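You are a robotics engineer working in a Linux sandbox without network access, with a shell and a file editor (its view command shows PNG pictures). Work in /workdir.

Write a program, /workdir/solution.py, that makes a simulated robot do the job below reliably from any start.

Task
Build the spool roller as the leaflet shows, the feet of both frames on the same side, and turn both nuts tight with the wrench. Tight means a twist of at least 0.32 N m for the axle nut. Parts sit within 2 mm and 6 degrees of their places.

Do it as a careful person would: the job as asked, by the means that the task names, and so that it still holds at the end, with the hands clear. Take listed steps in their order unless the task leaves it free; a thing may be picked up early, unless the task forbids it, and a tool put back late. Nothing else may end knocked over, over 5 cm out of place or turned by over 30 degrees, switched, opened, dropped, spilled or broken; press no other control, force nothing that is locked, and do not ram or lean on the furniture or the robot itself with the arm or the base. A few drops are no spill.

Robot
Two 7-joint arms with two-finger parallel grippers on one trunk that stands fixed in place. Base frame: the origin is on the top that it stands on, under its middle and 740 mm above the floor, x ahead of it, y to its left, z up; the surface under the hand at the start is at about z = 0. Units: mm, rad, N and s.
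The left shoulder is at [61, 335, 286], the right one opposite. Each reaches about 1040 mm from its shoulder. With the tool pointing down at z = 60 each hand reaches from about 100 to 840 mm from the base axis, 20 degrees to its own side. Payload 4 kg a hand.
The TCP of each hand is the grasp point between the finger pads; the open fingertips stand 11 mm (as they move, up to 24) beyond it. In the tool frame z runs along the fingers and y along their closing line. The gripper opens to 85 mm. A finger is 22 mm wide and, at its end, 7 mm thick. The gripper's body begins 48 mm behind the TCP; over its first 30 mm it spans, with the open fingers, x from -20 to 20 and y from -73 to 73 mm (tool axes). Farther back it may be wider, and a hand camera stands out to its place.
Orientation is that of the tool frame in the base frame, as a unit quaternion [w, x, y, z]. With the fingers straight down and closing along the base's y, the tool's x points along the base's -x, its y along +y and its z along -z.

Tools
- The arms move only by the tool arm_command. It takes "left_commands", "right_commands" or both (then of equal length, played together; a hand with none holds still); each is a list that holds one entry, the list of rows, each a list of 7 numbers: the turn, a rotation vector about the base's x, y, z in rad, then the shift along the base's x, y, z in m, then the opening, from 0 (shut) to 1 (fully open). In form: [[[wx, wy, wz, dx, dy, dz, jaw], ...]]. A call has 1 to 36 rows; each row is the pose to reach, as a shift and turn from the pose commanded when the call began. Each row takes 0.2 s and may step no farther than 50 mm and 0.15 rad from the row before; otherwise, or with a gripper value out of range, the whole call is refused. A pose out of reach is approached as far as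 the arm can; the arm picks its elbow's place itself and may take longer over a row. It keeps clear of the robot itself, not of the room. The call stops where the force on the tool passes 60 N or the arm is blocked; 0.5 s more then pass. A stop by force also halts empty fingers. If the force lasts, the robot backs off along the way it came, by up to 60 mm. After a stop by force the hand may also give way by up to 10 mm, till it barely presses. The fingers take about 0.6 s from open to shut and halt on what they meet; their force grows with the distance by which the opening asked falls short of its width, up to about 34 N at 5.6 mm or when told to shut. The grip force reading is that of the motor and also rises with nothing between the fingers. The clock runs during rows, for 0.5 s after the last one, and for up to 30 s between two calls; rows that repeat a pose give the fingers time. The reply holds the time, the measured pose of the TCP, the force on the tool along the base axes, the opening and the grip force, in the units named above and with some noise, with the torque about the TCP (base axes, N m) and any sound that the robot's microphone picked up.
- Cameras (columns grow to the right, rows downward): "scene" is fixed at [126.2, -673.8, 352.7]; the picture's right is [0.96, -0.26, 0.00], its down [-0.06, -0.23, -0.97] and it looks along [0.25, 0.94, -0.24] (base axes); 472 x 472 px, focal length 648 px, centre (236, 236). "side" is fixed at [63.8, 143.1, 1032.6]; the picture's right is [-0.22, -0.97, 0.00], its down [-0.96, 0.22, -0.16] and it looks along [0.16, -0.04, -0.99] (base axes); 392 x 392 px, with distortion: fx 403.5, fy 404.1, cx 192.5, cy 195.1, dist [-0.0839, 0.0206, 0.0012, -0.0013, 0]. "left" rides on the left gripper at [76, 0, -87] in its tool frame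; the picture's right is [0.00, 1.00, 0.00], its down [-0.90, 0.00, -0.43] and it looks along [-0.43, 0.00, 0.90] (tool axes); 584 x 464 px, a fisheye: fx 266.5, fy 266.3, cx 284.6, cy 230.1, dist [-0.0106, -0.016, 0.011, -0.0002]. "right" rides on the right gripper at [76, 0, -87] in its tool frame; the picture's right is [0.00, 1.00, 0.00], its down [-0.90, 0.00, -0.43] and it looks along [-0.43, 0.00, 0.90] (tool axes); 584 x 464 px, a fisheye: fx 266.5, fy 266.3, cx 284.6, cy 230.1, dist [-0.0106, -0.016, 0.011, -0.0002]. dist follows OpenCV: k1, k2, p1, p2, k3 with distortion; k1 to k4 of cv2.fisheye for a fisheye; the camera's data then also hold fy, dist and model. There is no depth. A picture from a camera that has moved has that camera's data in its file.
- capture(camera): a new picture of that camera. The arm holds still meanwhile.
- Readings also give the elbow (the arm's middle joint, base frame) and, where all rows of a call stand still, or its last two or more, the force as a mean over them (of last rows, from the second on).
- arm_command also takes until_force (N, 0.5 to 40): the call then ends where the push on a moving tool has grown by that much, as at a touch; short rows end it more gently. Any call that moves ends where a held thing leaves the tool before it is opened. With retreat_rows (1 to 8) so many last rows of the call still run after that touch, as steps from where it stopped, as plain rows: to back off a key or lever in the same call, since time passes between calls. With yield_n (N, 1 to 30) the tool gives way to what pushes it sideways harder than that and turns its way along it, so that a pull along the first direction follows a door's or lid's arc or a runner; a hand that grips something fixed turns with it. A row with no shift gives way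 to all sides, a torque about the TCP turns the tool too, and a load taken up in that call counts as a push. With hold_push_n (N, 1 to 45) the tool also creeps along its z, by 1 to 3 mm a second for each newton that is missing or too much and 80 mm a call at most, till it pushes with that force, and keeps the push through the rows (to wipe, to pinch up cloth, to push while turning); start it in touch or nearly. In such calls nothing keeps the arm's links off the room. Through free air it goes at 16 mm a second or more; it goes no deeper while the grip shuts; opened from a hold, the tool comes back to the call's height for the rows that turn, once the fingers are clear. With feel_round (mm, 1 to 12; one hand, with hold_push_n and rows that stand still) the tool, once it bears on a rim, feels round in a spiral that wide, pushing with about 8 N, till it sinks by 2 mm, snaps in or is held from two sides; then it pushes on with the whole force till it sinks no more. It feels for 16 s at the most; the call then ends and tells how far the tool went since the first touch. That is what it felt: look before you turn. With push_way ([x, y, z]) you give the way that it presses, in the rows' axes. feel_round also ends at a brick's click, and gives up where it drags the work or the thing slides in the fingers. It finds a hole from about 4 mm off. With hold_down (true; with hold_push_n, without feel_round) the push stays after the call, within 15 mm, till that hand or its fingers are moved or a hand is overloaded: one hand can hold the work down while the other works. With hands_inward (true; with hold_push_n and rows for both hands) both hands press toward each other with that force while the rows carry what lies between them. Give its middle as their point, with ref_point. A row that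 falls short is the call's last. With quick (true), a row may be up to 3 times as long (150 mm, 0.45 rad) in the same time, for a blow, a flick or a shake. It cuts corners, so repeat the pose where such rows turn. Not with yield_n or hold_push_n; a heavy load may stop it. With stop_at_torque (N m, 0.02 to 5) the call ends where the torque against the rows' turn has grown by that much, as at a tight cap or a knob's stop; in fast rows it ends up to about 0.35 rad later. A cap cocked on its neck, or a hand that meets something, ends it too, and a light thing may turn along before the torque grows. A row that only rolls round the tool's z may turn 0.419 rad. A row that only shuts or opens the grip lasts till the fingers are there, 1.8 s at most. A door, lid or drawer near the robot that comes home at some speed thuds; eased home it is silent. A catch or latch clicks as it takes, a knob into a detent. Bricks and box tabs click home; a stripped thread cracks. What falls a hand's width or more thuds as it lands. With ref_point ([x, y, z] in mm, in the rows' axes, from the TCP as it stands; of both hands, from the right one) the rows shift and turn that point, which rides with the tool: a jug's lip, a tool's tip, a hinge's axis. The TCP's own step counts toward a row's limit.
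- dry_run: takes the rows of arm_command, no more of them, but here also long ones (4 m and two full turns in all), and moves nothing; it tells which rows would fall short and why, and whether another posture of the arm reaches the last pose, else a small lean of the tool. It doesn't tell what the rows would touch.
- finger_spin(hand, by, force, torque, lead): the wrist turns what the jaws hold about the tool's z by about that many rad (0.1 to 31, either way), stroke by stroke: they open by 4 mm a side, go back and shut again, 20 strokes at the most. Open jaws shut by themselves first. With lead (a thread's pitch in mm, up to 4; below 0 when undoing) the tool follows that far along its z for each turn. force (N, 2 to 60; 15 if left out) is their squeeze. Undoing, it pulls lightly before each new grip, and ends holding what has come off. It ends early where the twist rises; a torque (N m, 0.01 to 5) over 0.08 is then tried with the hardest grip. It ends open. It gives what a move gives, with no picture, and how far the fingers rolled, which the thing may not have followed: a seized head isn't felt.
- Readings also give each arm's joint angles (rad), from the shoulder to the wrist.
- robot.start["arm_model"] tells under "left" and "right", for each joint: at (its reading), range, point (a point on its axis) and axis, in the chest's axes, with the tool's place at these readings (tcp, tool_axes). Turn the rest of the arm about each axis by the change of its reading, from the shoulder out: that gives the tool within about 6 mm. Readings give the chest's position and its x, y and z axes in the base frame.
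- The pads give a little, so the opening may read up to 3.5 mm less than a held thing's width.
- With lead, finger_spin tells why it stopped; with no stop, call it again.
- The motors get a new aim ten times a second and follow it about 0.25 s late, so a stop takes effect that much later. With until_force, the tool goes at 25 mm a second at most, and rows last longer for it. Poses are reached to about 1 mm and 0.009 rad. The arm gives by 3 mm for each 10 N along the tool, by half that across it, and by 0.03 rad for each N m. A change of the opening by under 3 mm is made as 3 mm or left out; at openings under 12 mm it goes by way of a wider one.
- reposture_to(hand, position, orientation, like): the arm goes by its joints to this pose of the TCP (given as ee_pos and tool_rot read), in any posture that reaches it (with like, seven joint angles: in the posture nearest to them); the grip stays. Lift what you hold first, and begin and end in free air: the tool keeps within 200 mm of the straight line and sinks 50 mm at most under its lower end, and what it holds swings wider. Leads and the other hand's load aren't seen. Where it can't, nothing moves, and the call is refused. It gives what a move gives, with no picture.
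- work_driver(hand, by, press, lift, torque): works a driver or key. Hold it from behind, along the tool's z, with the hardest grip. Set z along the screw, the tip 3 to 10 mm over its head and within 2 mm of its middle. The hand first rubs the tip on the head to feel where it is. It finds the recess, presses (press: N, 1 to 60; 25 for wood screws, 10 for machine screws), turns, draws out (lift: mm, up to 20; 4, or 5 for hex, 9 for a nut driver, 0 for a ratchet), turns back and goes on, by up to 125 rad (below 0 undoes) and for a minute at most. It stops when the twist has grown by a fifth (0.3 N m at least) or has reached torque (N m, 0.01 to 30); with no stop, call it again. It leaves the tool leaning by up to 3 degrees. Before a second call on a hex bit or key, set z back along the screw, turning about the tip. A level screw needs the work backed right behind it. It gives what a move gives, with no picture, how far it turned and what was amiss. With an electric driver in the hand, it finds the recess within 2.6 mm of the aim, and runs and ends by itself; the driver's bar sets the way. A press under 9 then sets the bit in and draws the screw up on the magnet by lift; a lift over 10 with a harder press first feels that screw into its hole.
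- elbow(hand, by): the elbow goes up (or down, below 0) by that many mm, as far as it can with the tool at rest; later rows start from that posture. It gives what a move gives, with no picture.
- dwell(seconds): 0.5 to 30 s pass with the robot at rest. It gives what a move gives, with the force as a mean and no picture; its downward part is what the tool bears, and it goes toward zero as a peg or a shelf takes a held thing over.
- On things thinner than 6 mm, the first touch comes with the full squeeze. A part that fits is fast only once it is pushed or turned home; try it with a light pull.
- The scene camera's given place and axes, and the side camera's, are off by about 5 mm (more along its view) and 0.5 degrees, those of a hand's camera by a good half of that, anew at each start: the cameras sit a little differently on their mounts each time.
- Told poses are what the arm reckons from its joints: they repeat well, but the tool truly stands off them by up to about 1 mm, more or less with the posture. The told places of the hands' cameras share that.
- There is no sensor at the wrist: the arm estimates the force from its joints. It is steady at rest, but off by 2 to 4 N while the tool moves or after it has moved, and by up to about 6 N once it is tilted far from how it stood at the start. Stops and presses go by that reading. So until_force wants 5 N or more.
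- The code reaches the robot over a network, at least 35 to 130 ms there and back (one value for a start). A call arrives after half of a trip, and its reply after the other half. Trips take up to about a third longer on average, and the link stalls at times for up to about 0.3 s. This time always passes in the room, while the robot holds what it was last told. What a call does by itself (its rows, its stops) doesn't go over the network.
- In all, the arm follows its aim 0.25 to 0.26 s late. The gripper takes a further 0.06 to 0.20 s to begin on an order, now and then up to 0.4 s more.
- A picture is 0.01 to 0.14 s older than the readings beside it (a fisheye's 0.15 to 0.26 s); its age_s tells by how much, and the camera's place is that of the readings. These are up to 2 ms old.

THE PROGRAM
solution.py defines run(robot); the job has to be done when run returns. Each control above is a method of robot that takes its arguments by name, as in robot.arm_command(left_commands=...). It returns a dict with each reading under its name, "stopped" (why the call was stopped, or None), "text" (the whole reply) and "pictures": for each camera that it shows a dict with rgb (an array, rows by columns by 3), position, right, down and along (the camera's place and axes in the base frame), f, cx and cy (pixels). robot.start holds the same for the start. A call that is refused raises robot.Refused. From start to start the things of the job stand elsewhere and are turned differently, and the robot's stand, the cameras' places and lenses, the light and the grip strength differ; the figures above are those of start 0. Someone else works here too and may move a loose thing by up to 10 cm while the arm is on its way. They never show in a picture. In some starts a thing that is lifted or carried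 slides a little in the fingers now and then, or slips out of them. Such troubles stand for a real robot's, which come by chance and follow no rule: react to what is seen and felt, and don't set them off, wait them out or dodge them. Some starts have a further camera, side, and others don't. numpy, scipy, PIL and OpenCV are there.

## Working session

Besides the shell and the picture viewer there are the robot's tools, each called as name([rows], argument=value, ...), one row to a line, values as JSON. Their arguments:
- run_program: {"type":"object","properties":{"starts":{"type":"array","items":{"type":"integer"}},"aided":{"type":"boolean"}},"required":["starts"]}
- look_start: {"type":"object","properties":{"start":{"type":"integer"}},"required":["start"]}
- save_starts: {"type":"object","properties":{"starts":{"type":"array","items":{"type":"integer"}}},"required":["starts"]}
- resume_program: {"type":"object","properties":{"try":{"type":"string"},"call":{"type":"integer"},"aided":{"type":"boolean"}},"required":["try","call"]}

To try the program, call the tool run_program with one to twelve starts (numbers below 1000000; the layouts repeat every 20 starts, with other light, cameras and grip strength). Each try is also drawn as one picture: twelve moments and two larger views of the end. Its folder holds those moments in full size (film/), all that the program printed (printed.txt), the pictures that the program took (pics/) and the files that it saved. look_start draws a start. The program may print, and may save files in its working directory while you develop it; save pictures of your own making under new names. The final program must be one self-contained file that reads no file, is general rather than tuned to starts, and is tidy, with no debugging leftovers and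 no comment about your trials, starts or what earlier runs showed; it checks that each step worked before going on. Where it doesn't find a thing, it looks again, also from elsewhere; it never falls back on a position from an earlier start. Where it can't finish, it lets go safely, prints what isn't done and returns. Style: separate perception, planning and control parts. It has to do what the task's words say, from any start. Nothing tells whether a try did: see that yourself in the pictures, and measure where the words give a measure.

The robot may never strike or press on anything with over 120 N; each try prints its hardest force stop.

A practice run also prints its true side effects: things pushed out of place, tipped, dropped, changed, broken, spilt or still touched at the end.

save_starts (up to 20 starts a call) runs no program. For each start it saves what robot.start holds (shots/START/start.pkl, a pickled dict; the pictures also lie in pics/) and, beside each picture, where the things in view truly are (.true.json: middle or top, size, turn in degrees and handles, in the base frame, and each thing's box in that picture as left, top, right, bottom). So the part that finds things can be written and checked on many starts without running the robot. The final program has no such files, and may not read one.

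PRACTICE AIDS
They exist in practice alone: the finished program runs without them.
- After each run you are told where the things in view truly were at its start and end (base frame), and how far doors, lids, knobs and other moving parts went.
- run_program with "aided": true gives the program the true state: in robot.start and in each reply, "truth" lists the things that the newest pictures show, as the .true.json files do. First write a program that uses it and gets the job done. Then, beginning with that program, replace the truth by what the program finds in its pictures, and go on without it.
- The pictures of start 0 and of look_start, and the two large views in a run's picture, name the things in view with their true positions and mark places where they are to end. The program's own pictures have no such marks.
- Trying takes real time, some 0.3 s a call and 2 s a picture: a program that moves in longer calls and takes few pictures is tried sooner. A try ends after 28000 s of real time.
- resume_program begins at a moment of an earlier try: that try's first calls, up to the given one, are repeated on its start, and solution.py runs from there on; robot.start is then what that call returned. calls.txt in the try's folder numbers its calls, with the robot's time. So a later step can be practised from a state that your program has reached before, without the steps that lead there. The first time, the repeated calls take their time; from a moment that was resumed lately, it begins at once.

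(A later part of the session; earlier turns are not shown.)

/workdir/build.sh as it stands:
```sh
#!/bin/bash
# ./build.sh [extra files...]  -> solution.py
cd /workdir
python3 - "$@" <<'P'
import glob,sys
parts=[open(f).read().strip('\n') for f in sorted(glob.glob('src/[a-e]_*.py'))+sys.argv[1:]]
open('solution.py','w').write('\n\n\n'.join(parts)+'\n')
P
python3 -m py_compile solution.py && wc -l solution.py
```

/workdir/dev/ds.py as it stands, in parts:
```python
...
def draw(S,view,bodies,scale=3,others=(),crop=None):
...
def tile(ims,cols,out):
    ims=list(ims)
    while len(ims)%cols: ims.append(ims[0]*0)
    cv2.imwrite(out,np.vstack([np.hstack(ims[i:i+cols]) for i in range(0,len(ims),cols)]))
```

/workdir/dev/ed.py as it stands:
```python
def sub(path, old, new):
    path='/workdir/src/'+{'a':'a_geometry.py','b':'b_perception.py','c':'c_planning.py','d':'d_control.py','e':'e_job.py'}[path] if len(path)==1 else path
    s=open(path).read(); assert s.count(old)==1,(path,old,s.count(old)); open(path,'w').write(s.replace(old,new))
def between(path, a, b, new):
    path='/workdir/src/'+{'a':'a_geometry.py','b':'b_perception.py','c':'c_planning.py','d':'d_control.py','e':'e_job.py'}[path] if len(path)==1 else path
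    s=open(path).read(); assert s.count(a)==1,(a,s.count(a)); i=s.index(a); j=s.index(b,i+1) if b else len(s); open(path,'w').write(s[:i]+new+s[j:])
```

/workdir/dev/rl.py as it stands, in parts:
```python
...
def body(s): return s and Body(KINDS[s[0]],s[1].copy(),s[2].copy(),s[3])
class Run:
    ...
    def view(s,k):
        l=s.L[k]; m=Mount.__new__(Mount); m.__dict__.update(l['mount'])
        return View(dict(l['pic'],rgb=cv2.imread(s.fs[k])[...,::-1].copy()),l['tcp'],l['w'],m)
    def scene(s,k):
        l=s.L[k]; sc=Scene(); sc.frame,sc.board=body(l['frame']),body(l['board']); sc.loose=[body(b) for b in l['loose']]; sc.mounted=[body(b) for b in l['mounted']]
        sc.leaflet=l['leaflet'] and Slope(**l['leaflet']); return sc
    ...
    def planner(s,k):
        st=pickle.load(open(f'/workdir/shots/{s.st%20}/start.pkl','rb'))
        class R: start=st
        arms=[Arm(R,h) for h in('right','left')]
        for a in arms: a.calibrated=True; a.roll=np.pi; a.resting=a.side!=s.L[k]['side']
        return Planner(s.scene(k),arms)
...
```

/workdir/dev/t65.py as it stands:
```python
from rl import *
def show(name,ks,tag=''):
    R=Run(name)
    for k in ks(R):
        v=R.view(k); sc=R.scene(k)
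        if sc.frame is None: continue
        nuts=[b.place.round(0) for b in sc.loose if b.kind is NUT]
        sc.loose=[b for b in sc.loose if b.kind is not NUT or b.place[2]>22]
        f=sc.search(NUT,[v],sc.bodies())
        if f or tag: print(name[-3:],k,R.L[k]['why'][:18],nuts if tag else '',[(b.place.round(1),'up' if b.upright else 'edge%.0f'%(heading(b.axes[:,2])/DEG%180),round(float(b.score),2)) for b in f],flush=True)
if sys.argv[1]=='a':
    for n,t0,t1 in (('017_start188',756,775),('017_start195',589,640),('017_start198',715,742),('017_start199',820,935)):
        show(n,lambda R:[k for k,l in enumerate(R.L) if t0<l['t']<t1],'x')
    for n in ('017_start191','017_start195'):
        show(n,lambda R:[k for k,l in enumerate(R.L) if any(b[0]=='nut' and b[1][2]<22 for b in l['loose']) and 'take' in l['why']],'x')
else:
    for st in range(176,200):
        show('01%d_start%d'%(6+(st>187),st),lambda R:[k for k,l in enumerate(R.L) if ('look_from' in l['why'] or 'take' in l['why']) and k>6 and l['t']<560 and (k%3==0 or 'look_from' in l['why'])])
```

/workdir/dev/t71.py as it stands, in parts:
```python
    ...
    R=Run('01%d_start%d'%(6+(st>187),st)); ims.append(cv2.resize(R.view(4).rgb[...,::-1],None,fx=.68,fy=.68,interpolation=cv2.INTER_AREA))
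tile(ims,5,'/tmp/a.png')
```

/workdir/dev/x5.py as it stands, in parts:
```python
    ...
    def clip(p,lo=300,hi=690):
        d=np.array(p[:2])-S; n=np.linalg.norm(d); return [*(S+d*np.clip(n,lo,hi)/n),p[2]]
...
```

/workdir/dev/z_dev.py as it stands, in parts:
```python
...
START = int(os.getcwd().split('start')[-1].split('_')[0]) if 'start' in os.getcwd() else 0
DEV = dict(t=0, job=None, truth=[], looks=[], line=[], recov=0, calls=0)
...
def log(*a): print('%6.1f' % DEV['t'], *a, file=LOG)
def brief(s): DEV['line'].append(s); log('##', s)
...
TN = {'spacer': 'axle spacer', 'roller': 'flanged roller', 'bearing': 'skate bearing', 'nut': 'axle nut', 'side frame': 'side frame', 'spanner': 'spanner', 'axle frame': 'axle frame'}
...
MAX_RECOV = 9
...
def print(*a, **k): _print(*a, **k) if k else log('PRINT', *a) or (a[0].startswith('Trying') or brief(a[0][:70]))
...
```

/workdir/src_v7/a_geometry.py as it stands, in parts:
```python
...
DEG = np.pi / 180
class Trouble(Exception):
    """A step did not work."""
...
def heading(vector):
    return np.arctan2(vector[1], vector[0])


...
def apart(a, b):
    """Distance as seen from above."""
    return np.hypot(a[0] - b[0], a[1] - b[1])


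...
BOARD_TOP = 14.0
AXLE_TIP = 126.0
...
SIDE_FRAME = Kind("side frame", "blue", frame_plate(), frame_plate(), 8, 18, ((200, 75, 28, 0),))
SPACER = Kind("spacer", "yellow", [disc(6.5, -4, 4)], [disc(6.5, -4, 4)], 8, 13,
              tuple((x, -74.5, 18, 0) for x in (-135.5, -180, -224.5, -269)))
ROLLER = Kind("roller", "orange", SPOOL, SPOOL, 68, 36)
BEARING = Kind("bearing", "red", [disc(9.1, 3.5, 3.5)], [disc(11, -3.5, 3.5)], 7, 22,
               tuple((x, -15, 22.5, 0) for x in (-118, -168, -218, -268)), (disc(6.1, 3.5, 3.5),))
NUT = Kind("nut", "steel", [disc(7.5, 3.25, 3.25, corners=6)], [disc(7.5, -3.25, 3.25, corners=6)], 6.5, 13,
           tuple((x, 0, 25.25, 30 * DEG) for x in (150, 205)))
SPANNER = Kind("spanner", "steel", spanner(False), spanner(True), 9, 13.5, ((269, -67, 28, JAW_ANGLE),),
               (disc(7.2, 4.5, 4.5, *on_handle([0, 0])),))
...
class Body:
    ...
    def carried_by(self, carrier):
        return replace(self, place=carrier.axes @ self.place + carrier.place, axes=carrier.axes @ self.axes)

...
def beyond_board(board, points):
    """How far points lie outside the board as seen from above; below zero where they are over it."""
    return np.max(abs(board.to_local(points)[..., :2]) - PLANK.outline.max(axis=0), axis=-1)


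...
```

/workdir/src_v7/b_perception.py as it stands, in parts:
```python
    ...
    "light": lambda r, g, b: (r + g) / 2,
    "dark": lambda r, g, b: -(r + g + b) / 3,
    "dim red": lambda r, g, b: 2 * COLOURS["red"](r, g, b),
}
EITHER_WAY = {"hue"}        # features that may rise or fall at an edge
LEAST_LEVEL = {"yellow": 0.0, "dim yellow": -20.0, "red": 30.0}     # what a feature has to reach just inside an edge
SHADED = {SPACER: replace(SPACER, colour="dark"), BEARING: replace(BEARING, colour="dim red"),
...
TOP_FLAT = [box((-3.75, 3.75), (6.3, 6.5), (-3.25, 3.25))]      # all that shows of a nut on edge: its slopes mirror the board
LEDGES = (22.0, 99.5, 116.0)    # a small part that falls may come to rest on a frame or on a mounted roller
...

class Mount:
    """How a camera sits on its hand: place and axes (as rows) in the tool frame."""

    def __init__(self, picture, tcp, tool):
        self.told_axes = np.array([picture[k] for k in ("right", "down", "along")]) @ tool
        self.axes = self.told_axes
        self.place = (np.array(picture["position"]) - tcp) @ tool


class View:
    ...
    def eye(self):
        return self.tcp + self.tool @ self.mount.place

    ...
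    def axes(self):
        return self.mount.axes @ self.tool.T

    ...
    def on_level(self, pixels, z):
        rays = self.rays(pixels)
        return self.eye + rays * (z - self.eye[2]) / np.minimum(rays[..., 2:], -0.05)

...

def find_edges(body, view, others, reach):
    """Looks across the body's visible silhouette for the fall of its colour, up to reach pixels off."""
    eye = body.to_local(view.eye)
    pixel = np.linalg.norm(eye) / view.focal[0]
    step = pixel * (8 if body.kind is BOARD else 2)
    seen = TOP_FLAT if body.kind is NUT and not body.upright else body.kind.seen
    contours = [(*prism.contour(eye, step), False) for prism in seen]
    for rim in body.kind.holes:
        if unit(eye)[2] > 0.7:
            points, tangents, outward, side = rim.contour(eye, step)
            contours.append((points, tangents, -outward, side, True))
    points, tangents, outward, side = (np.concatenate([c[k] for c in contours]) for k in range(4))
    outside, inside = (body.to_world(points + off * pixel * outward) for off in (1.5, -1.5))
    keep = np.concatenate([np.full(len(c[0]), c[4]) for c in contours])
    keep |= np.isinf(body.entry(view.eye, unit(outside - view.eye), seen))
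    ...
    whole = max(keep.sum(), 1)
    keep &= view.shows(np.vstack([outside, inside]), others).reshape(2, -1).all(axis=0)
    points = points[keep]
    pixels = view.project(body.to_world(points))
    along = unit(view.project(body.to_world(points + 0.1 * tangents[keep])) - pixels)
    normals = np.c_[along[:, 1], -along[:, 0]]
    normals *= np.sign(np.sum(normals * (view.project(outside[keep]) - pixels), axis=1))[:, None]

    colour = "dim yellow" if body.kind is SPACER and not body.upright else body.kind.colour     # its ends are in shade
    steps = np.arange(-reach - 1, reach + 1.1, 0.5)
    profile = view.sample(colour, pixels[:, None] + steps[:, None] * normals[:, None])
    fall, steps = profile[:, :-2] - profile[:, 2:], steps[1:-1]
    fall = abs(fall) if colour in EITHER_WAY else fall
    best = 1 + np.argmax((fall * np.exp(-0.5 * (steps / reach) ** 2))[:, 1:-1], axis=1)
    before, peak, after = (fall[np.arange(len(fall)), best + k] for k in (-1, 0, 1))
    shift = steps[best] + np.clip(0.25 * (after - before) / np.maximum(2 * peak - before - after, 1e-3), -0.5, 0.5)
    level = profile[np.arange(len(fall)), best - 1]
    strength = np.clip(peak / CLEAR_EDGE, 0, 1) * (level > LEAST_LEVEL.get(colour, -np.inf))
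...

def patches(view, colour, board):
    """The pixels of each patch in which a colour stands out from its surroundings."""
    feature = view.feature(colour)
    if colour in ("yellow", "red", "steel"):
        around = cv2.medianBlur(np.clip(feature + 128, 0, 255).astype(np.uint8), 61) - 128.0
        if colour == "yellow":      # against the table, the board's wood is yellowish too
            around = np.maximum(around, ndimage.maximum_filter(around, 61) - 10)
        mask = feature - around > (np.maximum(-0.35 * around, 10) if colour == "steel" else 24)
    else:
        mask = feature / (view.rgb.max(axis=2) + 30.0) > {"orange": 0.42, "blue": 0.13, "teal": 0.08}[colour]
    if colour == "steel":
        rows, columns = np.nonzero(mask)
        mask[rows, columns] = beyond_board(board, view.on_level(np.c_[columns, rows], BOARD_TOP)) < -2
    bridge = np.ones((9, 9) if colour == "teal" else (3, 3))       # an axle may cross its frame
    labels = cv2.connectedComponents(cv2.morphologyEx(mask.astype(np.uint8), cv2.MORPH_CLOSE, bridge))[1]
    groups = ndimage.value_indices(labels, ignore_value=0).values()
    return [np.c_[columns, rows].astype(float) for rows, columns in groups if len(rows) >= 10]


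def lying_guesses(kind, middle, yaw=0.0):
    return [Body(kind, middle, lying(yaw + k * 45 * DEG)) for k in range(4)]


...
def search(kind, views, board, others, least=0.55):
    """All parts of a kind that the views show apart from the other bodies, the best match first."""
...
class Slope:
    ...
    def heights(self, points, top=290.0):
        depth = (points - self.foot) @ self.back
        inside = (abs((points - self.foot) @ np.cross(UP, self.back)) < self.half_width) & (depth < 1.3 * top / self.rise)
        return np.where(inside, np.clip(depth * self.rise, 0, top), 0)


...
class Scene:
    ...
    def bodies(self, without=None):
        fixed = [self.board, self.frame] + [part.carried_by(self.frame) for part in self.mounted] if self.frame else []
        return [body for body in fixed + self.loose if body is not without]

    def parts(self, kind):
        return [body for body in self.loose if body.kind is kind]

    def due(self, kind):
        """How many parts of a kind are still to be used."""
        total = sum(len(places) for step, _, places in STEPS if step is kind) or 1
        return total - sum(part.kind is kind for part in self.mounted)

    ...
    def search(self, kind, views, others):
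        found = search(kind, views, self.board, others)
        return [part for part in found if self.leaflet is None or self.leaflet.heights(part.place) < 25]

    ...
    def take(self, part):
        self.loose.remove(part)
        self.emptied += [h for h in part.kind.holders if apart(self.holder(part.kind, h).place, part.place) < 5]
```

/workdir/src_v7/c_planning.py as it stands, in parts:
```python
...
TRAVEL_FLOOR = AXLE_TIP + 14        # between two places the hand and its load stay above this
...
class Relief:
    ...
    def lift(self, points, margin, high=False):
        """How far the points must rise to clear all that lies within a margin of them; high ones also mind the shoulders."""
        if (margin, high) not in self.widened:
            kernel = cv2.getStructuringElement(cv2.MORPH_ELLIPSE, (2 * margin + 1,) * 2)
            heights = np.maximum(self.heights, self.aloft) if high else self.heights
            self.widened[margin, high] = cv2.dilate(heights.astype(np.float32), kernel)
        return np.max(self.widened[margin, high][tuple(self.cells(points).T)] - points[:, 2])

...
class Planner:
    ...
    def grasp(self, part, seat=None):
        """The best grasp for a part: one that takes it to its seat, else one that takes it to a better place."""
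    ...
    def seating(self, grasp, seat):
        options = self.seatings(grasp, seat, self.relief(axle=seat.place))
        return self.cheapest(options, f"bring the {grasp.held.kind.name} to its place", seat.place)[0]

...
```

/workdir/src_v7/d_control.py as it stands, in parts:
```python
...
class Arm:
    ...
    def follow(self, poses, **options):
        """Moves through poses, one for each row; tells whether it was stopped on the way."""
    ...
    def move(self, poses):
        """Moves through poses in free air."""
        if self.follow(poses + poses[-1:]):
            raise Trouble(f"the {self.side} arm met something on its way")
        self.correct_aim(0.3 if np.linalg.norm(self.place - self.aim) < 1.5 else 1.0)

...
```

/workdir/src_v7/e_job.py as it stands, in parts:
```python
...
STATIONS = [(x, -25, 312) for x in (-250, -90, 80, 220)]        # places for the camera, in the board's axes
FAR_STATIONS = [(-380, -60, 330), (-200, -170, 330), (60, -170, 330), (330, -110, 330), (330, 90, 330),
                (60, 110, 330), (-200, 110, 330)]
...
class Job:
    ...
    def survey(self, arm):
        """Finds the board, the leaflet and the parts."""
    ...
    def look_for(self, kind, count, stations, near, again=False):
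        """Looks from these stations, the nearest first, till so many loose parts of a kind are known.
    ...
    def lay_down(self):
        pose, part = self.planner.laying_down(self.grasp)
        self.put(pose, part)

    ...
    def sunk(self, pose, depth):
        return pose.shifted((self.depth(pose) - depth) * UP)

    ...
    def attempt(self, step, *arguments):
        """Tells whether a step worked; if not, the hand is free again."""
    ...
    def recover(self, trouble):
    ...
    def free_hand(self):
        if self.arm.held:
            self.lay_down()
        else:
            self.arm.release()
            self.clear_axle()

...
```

```bash
cd /workdir/dev; cat ed.py; python3 - <<'E'
from ed import *
sub('b','''    "dark": lambda r, g, b: -(r + g + b) / 3,
''','''    "dark": lambda r, g, b: -(r + g + b) / 3,
    "shade": lambda r, g, b: 60 * np.log(r + g + b + 30),
''')
sub('b','EITHER_WAY = {"hue"}        #','EITHER_WAY = {"hue", "shade"}       #')
sub('b','''def find_edges(body, view, others, reach):''','''def appearance(body):
    """The colour feature that sets a body off where and as it rests, and the prisms that show it."""
    kind, z = body.kind, body.place[2]
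    if kind is SPACER and not body.upright:     # its ends are in shade
        return "dim yellow", kind.seen
    if kind is NUT and z < BOARD_TOP:           # the table is as grey
        return "shade", kind.seen if body.upright else kind.solid
    if kind is NUT:
        return "not blue" if z > LEDGES[-1] else kind.colour, kind.seen if body.upright else TOP_FLAT
    return kind.colour, kind.seen


def find_edges(body, view, others, reach):''')
sub('b','''    seen = TOP_FLAT if body.kind is NUT and not body.upright else body.kind.seen
''','''    colour, seen = appearance(body)
''')
sub('b','''    colour = "dim yellow" if body.kind is SPACER and not body.upright else body.kind.colour     # its ends are in shade
''','')
between('b','def patches(view, colour, board):','def lying_guesses','''def standing_out(view, colour):
    """Which pixels stand out from their surroundings by a colour."""
    feature = view.feature(colour)
    if colour not in ("yellow", "red", "steel"):
        return feature / (view.rgb.max(axis=2) + 30.0) > {"orange": 0.42, "blue": 0.13, "teal": 0.08}[colour]
    around = cv2.medianBlur(np.clip(feature + 128, 0, 255).astype(np.uint8), 61) - 128.0
    if colour == "yellow":      # against the table, the board's wood is yellowish too
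        around = np.maximum(around, ndimage.maximum_filter(around, 61) - 10)
    return feature - around > (np.maximum(-0.35 * around, 10) if colour == "steel" else 24)


def closed(mask, size):
    return cv2.morphologyEx(mask.astype(np.uint8), cv2.MORPH_CLOSE, np.ones((size, size))) > 0


def grey_things(view, board):
    """Masks of what is grey against the board, breaks the even shade of the table, or lies on the side frame."""
    rows, columns = np.indices(view.rgb.shape[:2])
    outside = [beyond_board(board, view.on_level(np.dstack([columns, rows]), z)) for z in (BOARD_TOP, 0)]
    shade = view.feature("shade") - 60 * np.log(30)
    specks = abs(shade - cv2.medianBlur(shade.astype(np.uint8), 31)) > 9
    blue = standing_out(view, "blue")
    return [standing_out(view, "steel") & (outside[0] < -2), specks & (np.minimum(*outside) > 2),
            ndimage.binary_opening(closed(blue, 31) & ~blue & (outside[0] < 60), np.ones((3, 3)))]


def patches(view, colour, board):
    """The pixels of each patch that shows a colour."""
    for mask in grey_things(view, board) if colour == "steel" else [standing_out(view, colour)]:
        mask = closed(mask, 9 if colour == "teal" else 3)       # an axle may cross its frame
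        for rows, columns in ndimage.value_indices(ndimage.label(mask, np.ones((3, 3)))[0], ignore_value=0).values():
            if len(rows) >= 10:
                yield np.c_[columns, rows].astype(float)


''')
E
cat > t72.py <<'E'
from rl import *
import time
def show(name,ks):
    R=Run(name); R.fs=R.fs[-len(R.L):]
    for k in ks:
        v=R.view(k); sc=R.scene(k); t0=time.time()
        nuts=[b.place.round(1) for b in sc.loose if b.kind is NUT]
        sc.loose=[b for b in sc.loose if b.kind is not NUT]
        f=sc.search(NUT,[v],sc.bodies())
        print(name[:3],k,nuts,[(b.place.round(1),'up%.0f'%(b.yaw/DEG%60) if b.upright else 'edge%.0f'%(heading(b.axes[:,2])/DEG%180),round(float(b.score),2)) for b in f],'%.1fs'%(time.time()-t0),flush=True)
show('020_start199',range(14)); show('018_start199',range(9))
E
python3 t72.py
```

```text
def sub(path, old, new):
    path='/workdir/src/'+{'a':'a_geometry.py','b':'b_perception.py','c':'c_planning.py','d':'d_control.py','e':'e_job.py'}[path] if len(path)==1 else path
    s=open(path).read(); assert s.count(old)==1,(path,old,s.count(old)); open(path,'w').write(s.replace(old,new))
def between(path, a, b, new):
    path='/workdir/src/'+{'a':'a_geometry.py','b':'b_perception.py','c':'c_planning.py','d':'d_control.py','e':'e_job.py'}[path] if len(path)==1 else path
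    s=open(path).read(); assert s.count(a)==1,(a,s.count(a)); i=s.index(a); j=s.index(b,i+1) if b else len(s); open(path,'w').write(s[:i]+new+s[j:])
020 0 [] [(array([ 373.9, -147.2,   20.5]), 'edge36', 0.93)] 1.0s
020 1 [array([ 373.9, -147.2,   20.5])] [(array([ 374.1, -147.6,   20.5]), 'edge44', 0.76)] 1.3s
020 2 [array([356. , 121. ,  20.5])] [(array([356.4, 120.8,  20.5]), 'edge103', 0.89)] 0.8s
020 3 [array([356. , 256. ,  17.2])] [(array([357.1, 254.6,  17.3]), 'up19', 0.91)] 1.2s
020 4 [array([165.7, 111.2,   3.2])] [(array([165.5, 114.7,   6.5]), 'edge6', 0.64)] 1.1s
020 5 [array([165.7, 111.2,   3.2])] [(array([166.5, 110.1,   6.5]), 'edge116', 0.63)] 1.1s
020 6 [array([165.7, 111.2,   3.2])] [(array([165.8, 108.1,   6.5]), 'edge164', 0.73)] 1.1s
020 7 [array([165.7, 111.2,   3.2])] [(array([168.9, 113.4,   6.5]), 'edge121', 0.79)] 1.2s
020 8 [array([165.7, 111.2,   3.2])] [] 0.7s
020 9 [array([ 440.8, -188.6,    3.2])] [(array([ 442.4, -189.7,    6.5]), 'edge118', 0.76)] 1.0s
020 10 [array([ 440.8, -188.6,    3.2])] [(array([ 440.4, -185.4,    3.3]), 'up55', 0.79)] 0.9s
020 11 [array([ 440.8, -188.6,    3.2])] [(array([ 437.8, -188.9,    3.2]), 'up41', 0.8)] 1.1s
020 12 [array([ 440.8, -188.6,    3.2])] [] 0.7s
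020 13 [array([ 440.8, -188.6,    3.2])] [(array([ 438.6, -187.7,    3.2]), 'up40', 0.64), (array([ 286.4, -383.6,    3.3]), 'up39', 0.56)] 1.0s
018 0 [] [(array([ 374. , -147. ,   20.5]), 'edge38', 0.91)] 0.9s
018 1 [array([ 374. , -147. ,   20.5])] [(array([ 374.3, -147.1,   20.5]), 'edge42', 0.83)] 1.1s
018 2 [array([356. , 256. ,  17.2])] [(array([345.2, 231.2,  17.3]), 'up40', 0.92), (array([412.4, 222. ,  20.5]), 'edge173', 0.56)] 1.1s
018 3 [array([345.2, 231.2,  17.3])] [(array([345.2, 231.1,  17.3]), 'up41', 0.88)] 1.0s
018 4 [array([300.8,  -3.7, 119.2])] [] 0.6s
018 5 [array([300.8,  -3.7, 119.2])] [(array([300.7,  -3.2, 119.3]), 'up33', 0.96)] 0.8s
018 6 [array([300.8,  -3.7, 119.2])] [] 0.8s
018 7 [array([300.8,  -3.7, 119.2])] [(array([300.7,  -3.2, 119.2]), 'up32', 0.64)] 1.0s
018 8 [array([300.8,  -3.7, 119.2])] [(array([300.7,  -3.2, 119.3]), 'up28', 0.75)] 1.3s
```

```bash
cd /workdir/dev; cat > t73.py <<'E'
from rl import *
R=Run('020_start199'); R.fs=R.fs[-len(R.L):]
def f1(rgb):
    sm=cv2.GaussianBlur(rgb.astype(np.float32),(0,0),0.7); shade=60*np.log(sm.sum(2)/30+1)
    off=np.minimum(abs(shade-cv2.medianBlur(shade.astype(np.uint8),31)-.5),14)
    return cv2.morphologyEx(off,cv2.MORPH_CLOSE,cv2.getStructuringElement(cv2.MORPH_ELLIPSE,(9,9)))*18
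def f2(rgb):
    sm=cv2.GaussianBlur(rgb.astype(np.float32),(0,0),0.7); shade=60*np.log(sm.sum(2)/30+1)
    g=np.minimum(np.hypot(*np.gradient(shade)),6)
    return cv2.morphologyEx(g,cv2.MORPH_CLOSE,cv2.getStructuringElement(cv2.MORPH_ELLIPSE,(9,9)))*42
ims=[]
for f in (f1,f2):
  for k in range(4,14):
    v=R.view(k); p=np.array([165.67,111.23,3.25] if k<9 else [440.82,-188.62,3.25])
    v.rgb=np.repeat(f(v.rgb).astype(np.uint8)[...,None],3,2)
    ims.append(draw(S,v,[Body(replace(NUT,seen=NUT.solid),p,np.eye(3))],4,crop=(p,90)))
tile(ims,10,'/tmp/a.png')
E
python3 t73.py
```

```text
(no output)
```

View /tmp/a.png

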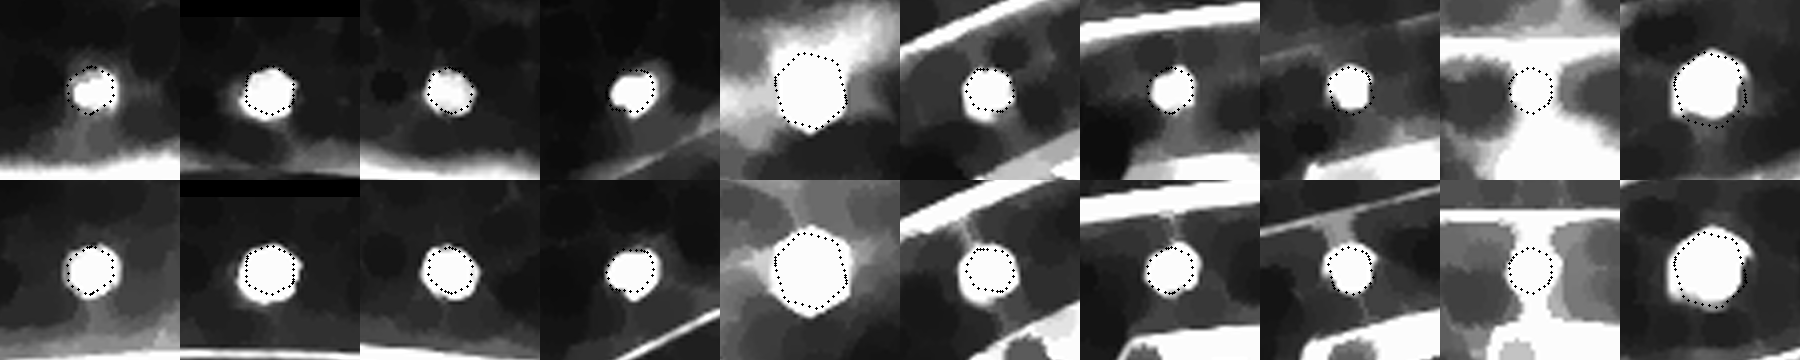

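```bash
cd /workdir/dev; python3 - <<'E'
from ed import *
sub('b','''    "shade": lambda r, g, b: 60 * np.log(r + g + b + 30),
''','''    "rough": lambda r, g, b: roughness(60 * np.log(r + g + b + 30)),
''')
sub('b','EITHER_WAY = {"hue", "shade"}       #','EITHER_WAY = {"hue"}        #')
sub('b','''        return "shade", kind.seen if body.upright else kind.solid''','''        return "rough", kind.solid''')
sub('b','''class Mount:''','''def disc_kernel(radius):
    return cv2.getStructuringElement(cv2.MORPH_ELLIPSE, (2 * radius + 1,) * 2)


def roughness(shade):
    """High all over a small thing that breaks an even shade, be it lighter or darker."""
    slope = np.clip(np.hypot(*np.gradient(shade)) - 2.5, 0, 3.5)
    return 8 * cv2.GaussianBlur(cv2.erode(cv2.dilate(slope, disc_kernel(4)), disc_kernel(5)), (0, 0), 0.7)


class Mount:''')
sub('b','''    shade = view.feature("shade") - 60 * np.log(30)
    specks = abs(shade - cv2.medianBlur(shade.astype(np.uint8), 31)) > 9
''','')
sub('b','specks & (np.minimum(*outside) > 2),','(view.feature("rough") > 18) & (np.minimum(*outside) > 3),')
sub('c','''            kernel = cv2.getStructuringElement(cv2.MORPH_ELLIPSE, (2 * margin + 1,) * 2)
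''','')
sub('c','cv2.dilate(heights.astype(np.float32), kernel)','cv2.dilate(heights.astype(np.float32), disc_kernel(margin))')
E
python3 t72.py
```

```text
020 0 [] [(array([ 373.9, -147.2,   20.5]), 'edge36', 0.93)] 0.6s
020 1 [array([ 373.9, -147.2,   20.5])] [(array([ 374.1, -147.6,   20.5]), 'edge44', 0.76)] 1.0s
020 2 [array([356. , 121. ,  20.5])] [(array([356.4, 120.8,  20.5]), 'edge103', 0.89)] 0.7s
020 3 [array([356. , 256. ,  17.2])] [(array([357.1, 254.6,  17.3]), 'up19', 0.91)] 0.5s
020 4 [array([165.7, 111.2,   3.2])] [(array([166.1, 113. ,   3.2]), 'up31', 0.85)] 0.7s
020 5 [array([165.7, 111.2,   3.2])] [(array([166.6, 111.1,   3.3]), 'up47', 0.9)] 0.7s
020 6 [array([165.7, 111.2,   3.2])] [(array([166.6, 111.4,   3.3]), 'up36', 0.96)] 0.7s
020 7 [array([165.7, 111.2,   3.2])] [(array([168.7, 113.2,   6.5]), 'edge119', 0.83)] 0.5s
020 8 [array([165.7, 111.2,   3.2])] [(array([166.5, 112. ,   3.3]), 'up25', 0.59)] 0.6s
020 9 [array([ 440.8, -188.6,    3.2])] [(array([ 441.1, -188.8,    3.3]), 'up55', 0.79)] 0.6s
020 10 [array([ 440.8, -188.6,    3.2])] [(array([ 440.6, -187.5,    3.3]), 'up45', 0.93), (array([ 417.1, -160.1,    6.5]), 'edge1', 0.73), (array([ 417.4, -183.4,    6.5]), 'edge179', 0.68)] 1.7s
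020 11 [array([ 440.8, -188.6,    3.2])] [(array([ 438.4, -189.5,    6.5]), 'edge121', 0.81)] 0.9s
020 12 [array([ 440.8, -188.6,    3.2])] [] 0.9s
020 13 [array([ 440.8, -188.6,    3.2])] [(array([ 439.1, -189. ,    3.2]), 'up36', 0.69)] 0.9s
018 0 [] [(array([ 374. , -147. ,   20.5]), 'edge38', 0.91)] 0.7s
018 1 [array([ 374. , -147. ,   20.5])] [(array([ 374.3, -147.1,   20.5]), 'edge42', 0.83)] 1.7s
018 2 [array([356. , 256. ,  17.2])] [(array([345.2, 231.2,  17.3]), 'up40', 0.92)] 0.4s
018 3 [array([345.2, 231.2,  17.3])] [(array([345.2, 231.1,  17.3]), 'up41', 0.88)] 0.6s
018 4 [array([300.8,  -3.7, 119.2])] [] 0.8s
018 5 [array([300.8,  -3.7, 119.2])] [(array([300.7,  -3.2, 119.3]), 'up33', 0.96)] 0.7s
018 6 [array([300.8,  -3.7, 119.2])] [] 1.0s
018 7 [array([300.8,  -3.7, 119.2])] [(array([300.7,  -3.2, 119.2]), 'up32', 0.64)] 0.7s
018 8 [array([300.8,  -3.7, 119.2])] [(array([300.7,  -3.2, 119.3]), 'up28', 0.75)] 0.9s
```

```bash
cd /workdir/dev; python3 - <<'E'
from ed import *
sub('b','(np.minimum(*outside) > 3),','(np.minimum(*outside) > 7),')
sub('b','"red": 30.0}     #','"red": 30.0, "rough": 18.0}     #')
sub('b','''    if kind is NUT and z < BOARD_TOP:           # the table is as grey''','''    if kind.colour == "steel" and z < BOARD_TOP:        # the table is as grey''')
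sub('b','''    if kind is SPACER and not body.upright:     # its ends''','''    if kind is SPACER and not body.upright:             # its ends''')
E
python3 t72.py | sed -n 5,14p; (timeout 560 python3 t65.py b | cut -c1-250)
```

```text
020 4 [array([165.7, 111.2,   3.2])] [(array([166.1, 113. ,   3.2]), 'up31', 0.85)] 0.7s
020 5 [array([165.7, 111.2,   3.2])] [(array([166.6, 111.1,   3.3]), 'up47', 0.9)] 0.7s
020 6 [array([165.7, 111.2,   3.2])] [(array([166.6, 111.4,   3.3]), 'up36', 0.96)] 0.8s
020 7 [array([165.7, 111.2,   3.2])] [(array([168.4, 113.8,   6.5]), 'edge103', 0.81)] 0.6s
020 8 [array([165.7, 111.2,   3.2])] [(array([166.5, 112. ,   3.3]), 'up25', 0.59)] 0.6s
020 9 [array([ 440.8, -188.6,    3.2])] [(array([ 441.1, -188.8,    3.3]), 'up55', 0.79)] 0.6s
020 10 [array([ 440.8, -188.6,    3.2])] [(array([ 440.5, -187.4,    3.2]), 'up39', 0.92)] 0.9s
020 11 [array([ 440.8, -188.6,    3.2])] [(array([ 437.7, -188.5,    6.5]), 'edge148', 0.79)] 1.0s
020 12 [array([ 440.8, -188.6,    3.2])] [] 1.0s
020 13 [array([ 440.8, -188.6,    3.2])] [(array([ 439.1, -189. ,    3.2]), 'up37', 0.68)] 0.9s
176 28 look_from<calibrat  [(array([240.8, 213.4,  20.5]), 'edge55', 0.72), (array([124.2, 223.4,   6.5]), 'edge54', 0.71)]
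182 27 take<fetch<attempt  [(array([ 363.2, -324.3,   20.5]), 'edge153', 0.63)]
183 36 take<fetch<attempt  [(array([151.6,  72.1,  20.5]), 'edge0', 0.57)]
184 47 look_from<calibrat  [(array([292.2, 164.8,  20.5]), 'edge143', 0.75), (array([292. ,  73.2,  17.2]), 'up', 0.72), (array([292.6, 117.3,  20.5]), 'edge156', 0.6)]
184 48 look_from<calibrat  [(array([291.8,  59.5,  20.5]), 'edge82', 0.77)]
184 49 look_from<calibrat  [(array([ 253. , -320.3,   20.5]), 'edge3', 0.84)]
184 54 take<fetch<attempt  [(array([ 279.8, -164.1,   20.5]), 'edge107', 0.72)]
186 28 look_from<calibrat  [(array([242.8,  17.8,  20.5]), 'edge45', 0.72)]
188 27 take<fetch<attempt  [(array([282.3, 359.1,  20.5]), 'edge16', 0.56)]
193 27 take<fetch<attempt  [(array([ 313.5, -273.7,   20.5]), 'edge70', 0.58)]
199 33 look_from<inspect<  [(array([271.9, 118.7,  17.2]), 'up', 0.82)]
199 35 look_from<look_for  [(array([271.6, 118.2,  17.2]), 'up', 0.83)]
```

```bash
cd /workdir; cat > dev/y7.py <<'E'
# ---- drop test
WALL = 62 * 60; MAX_RECOV = 30
RNG = np.random.default_rng(START + 7)
class Opener:
    def __init__(s, r, jaw): s.r, s.jaw = r, jaw
    def arm_command(s, **k):
        for rows, in k.values():
            for row in rows[-2:]: row[6] = s.jaw
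        return s.r.arm_command(**k)
def _drop(job, seat):
    arm = job.arm
    goal = job.planner.seating(job.grasp, seat.carried_by(job.scene.frame))
    route = job.planner.route(arm, job.sunk(goal, AXLE_TIP - TRAVEL_FLOOR), arm.width)
    route = route[:max(int(RNG.integers(3, len(route) + 1)), 4)]
    if len(route) > 6: arm.move(route[:-5]); route = route[-5:]
    real, jaw = arm.robot, min(arm.width + 14, 85)
    arm.robot, arm.held = Opener(real, jaw / 85), None
    try: arm.follow(route)
    finally: arm.robot, arm.opening = real, jaw
    log('DROPPED', seat.kind.name, arm.place)
    job.free_hand()
def _where(kind, before):
    T = [t for t in DEV['truth'] if t['name'] == TN[kind.name] and all(apart(t['centre'], b.place) > 6 for b in before)]
    return T and '%s t%.0f' % (np.round(T[0]['centre']).astype(int).tolist(), T[0]['tilt'])
def _refetch(job, kind, seat, before):
    sc = job.scene; near = job.arm.place
    for stations in (STATIONS, FAR_STATIONS):
        job.look_for(kind, sc.due(kind), stations, near)
    new = [p for p in sc.parts(kind) if all(apart(p.place, b.place) > 4 for b in before)]
    if not new: return None
    brief('@%s' % _where(kind, before)); near = new[0].place
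    for _ in range(4):
        job.take(kind, near, seat)
        if job.grasp.direct: return True
        job.lay_down(); near = job.arm.place
    raise Trouble('not stood up')
def _build(job):
    job.survey(job.arms[0]); sc = job.scene
    plan = [(BEARING, 33.5, 50, 4), (NUT, 119.25, -50, 3)]
    big = [(SIDE_FRAME, 112, 0, 2), (SPANNER, 120.75, 50, 2)]
    plan = (plan + big if START % 2 else big + plan) + [(ROLLER, 65, 50, 1)]
    for kind, z, x, n in plan:
        if DEV['t'] > 700: break
        seat = sc.seat(kind, z, x)
        if not any(job.attempt(job.fetch, kind, seat) for _ in range(2)): continue
        for _ in range(n):
            if DEV['t'] > 720: break
            before = [replace(p) for p in sc.parts(kind)]
            brief('\n DROP-' + kind.name[:4])
            if not job.attempt(_drop, job, seat): break
            got = False
            for _ in range(3):
                try: got = _refetch(job, kind, seat, before); break
                except Trouble as e: job.recover(e)
            brief('OK' if got else 'LOST' if got is None else 'FAILED')
            if not got: break
        if job.arm.held: job.attempt(job.lay_down)
Job.build = _build
_run2 = run
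def run(robot):
    _run2(robot); raise SystemError('test harness, not the job')
E
./build.sh dev/z_dev.py dev/y7.py
```

```text
2375 solution.py
```

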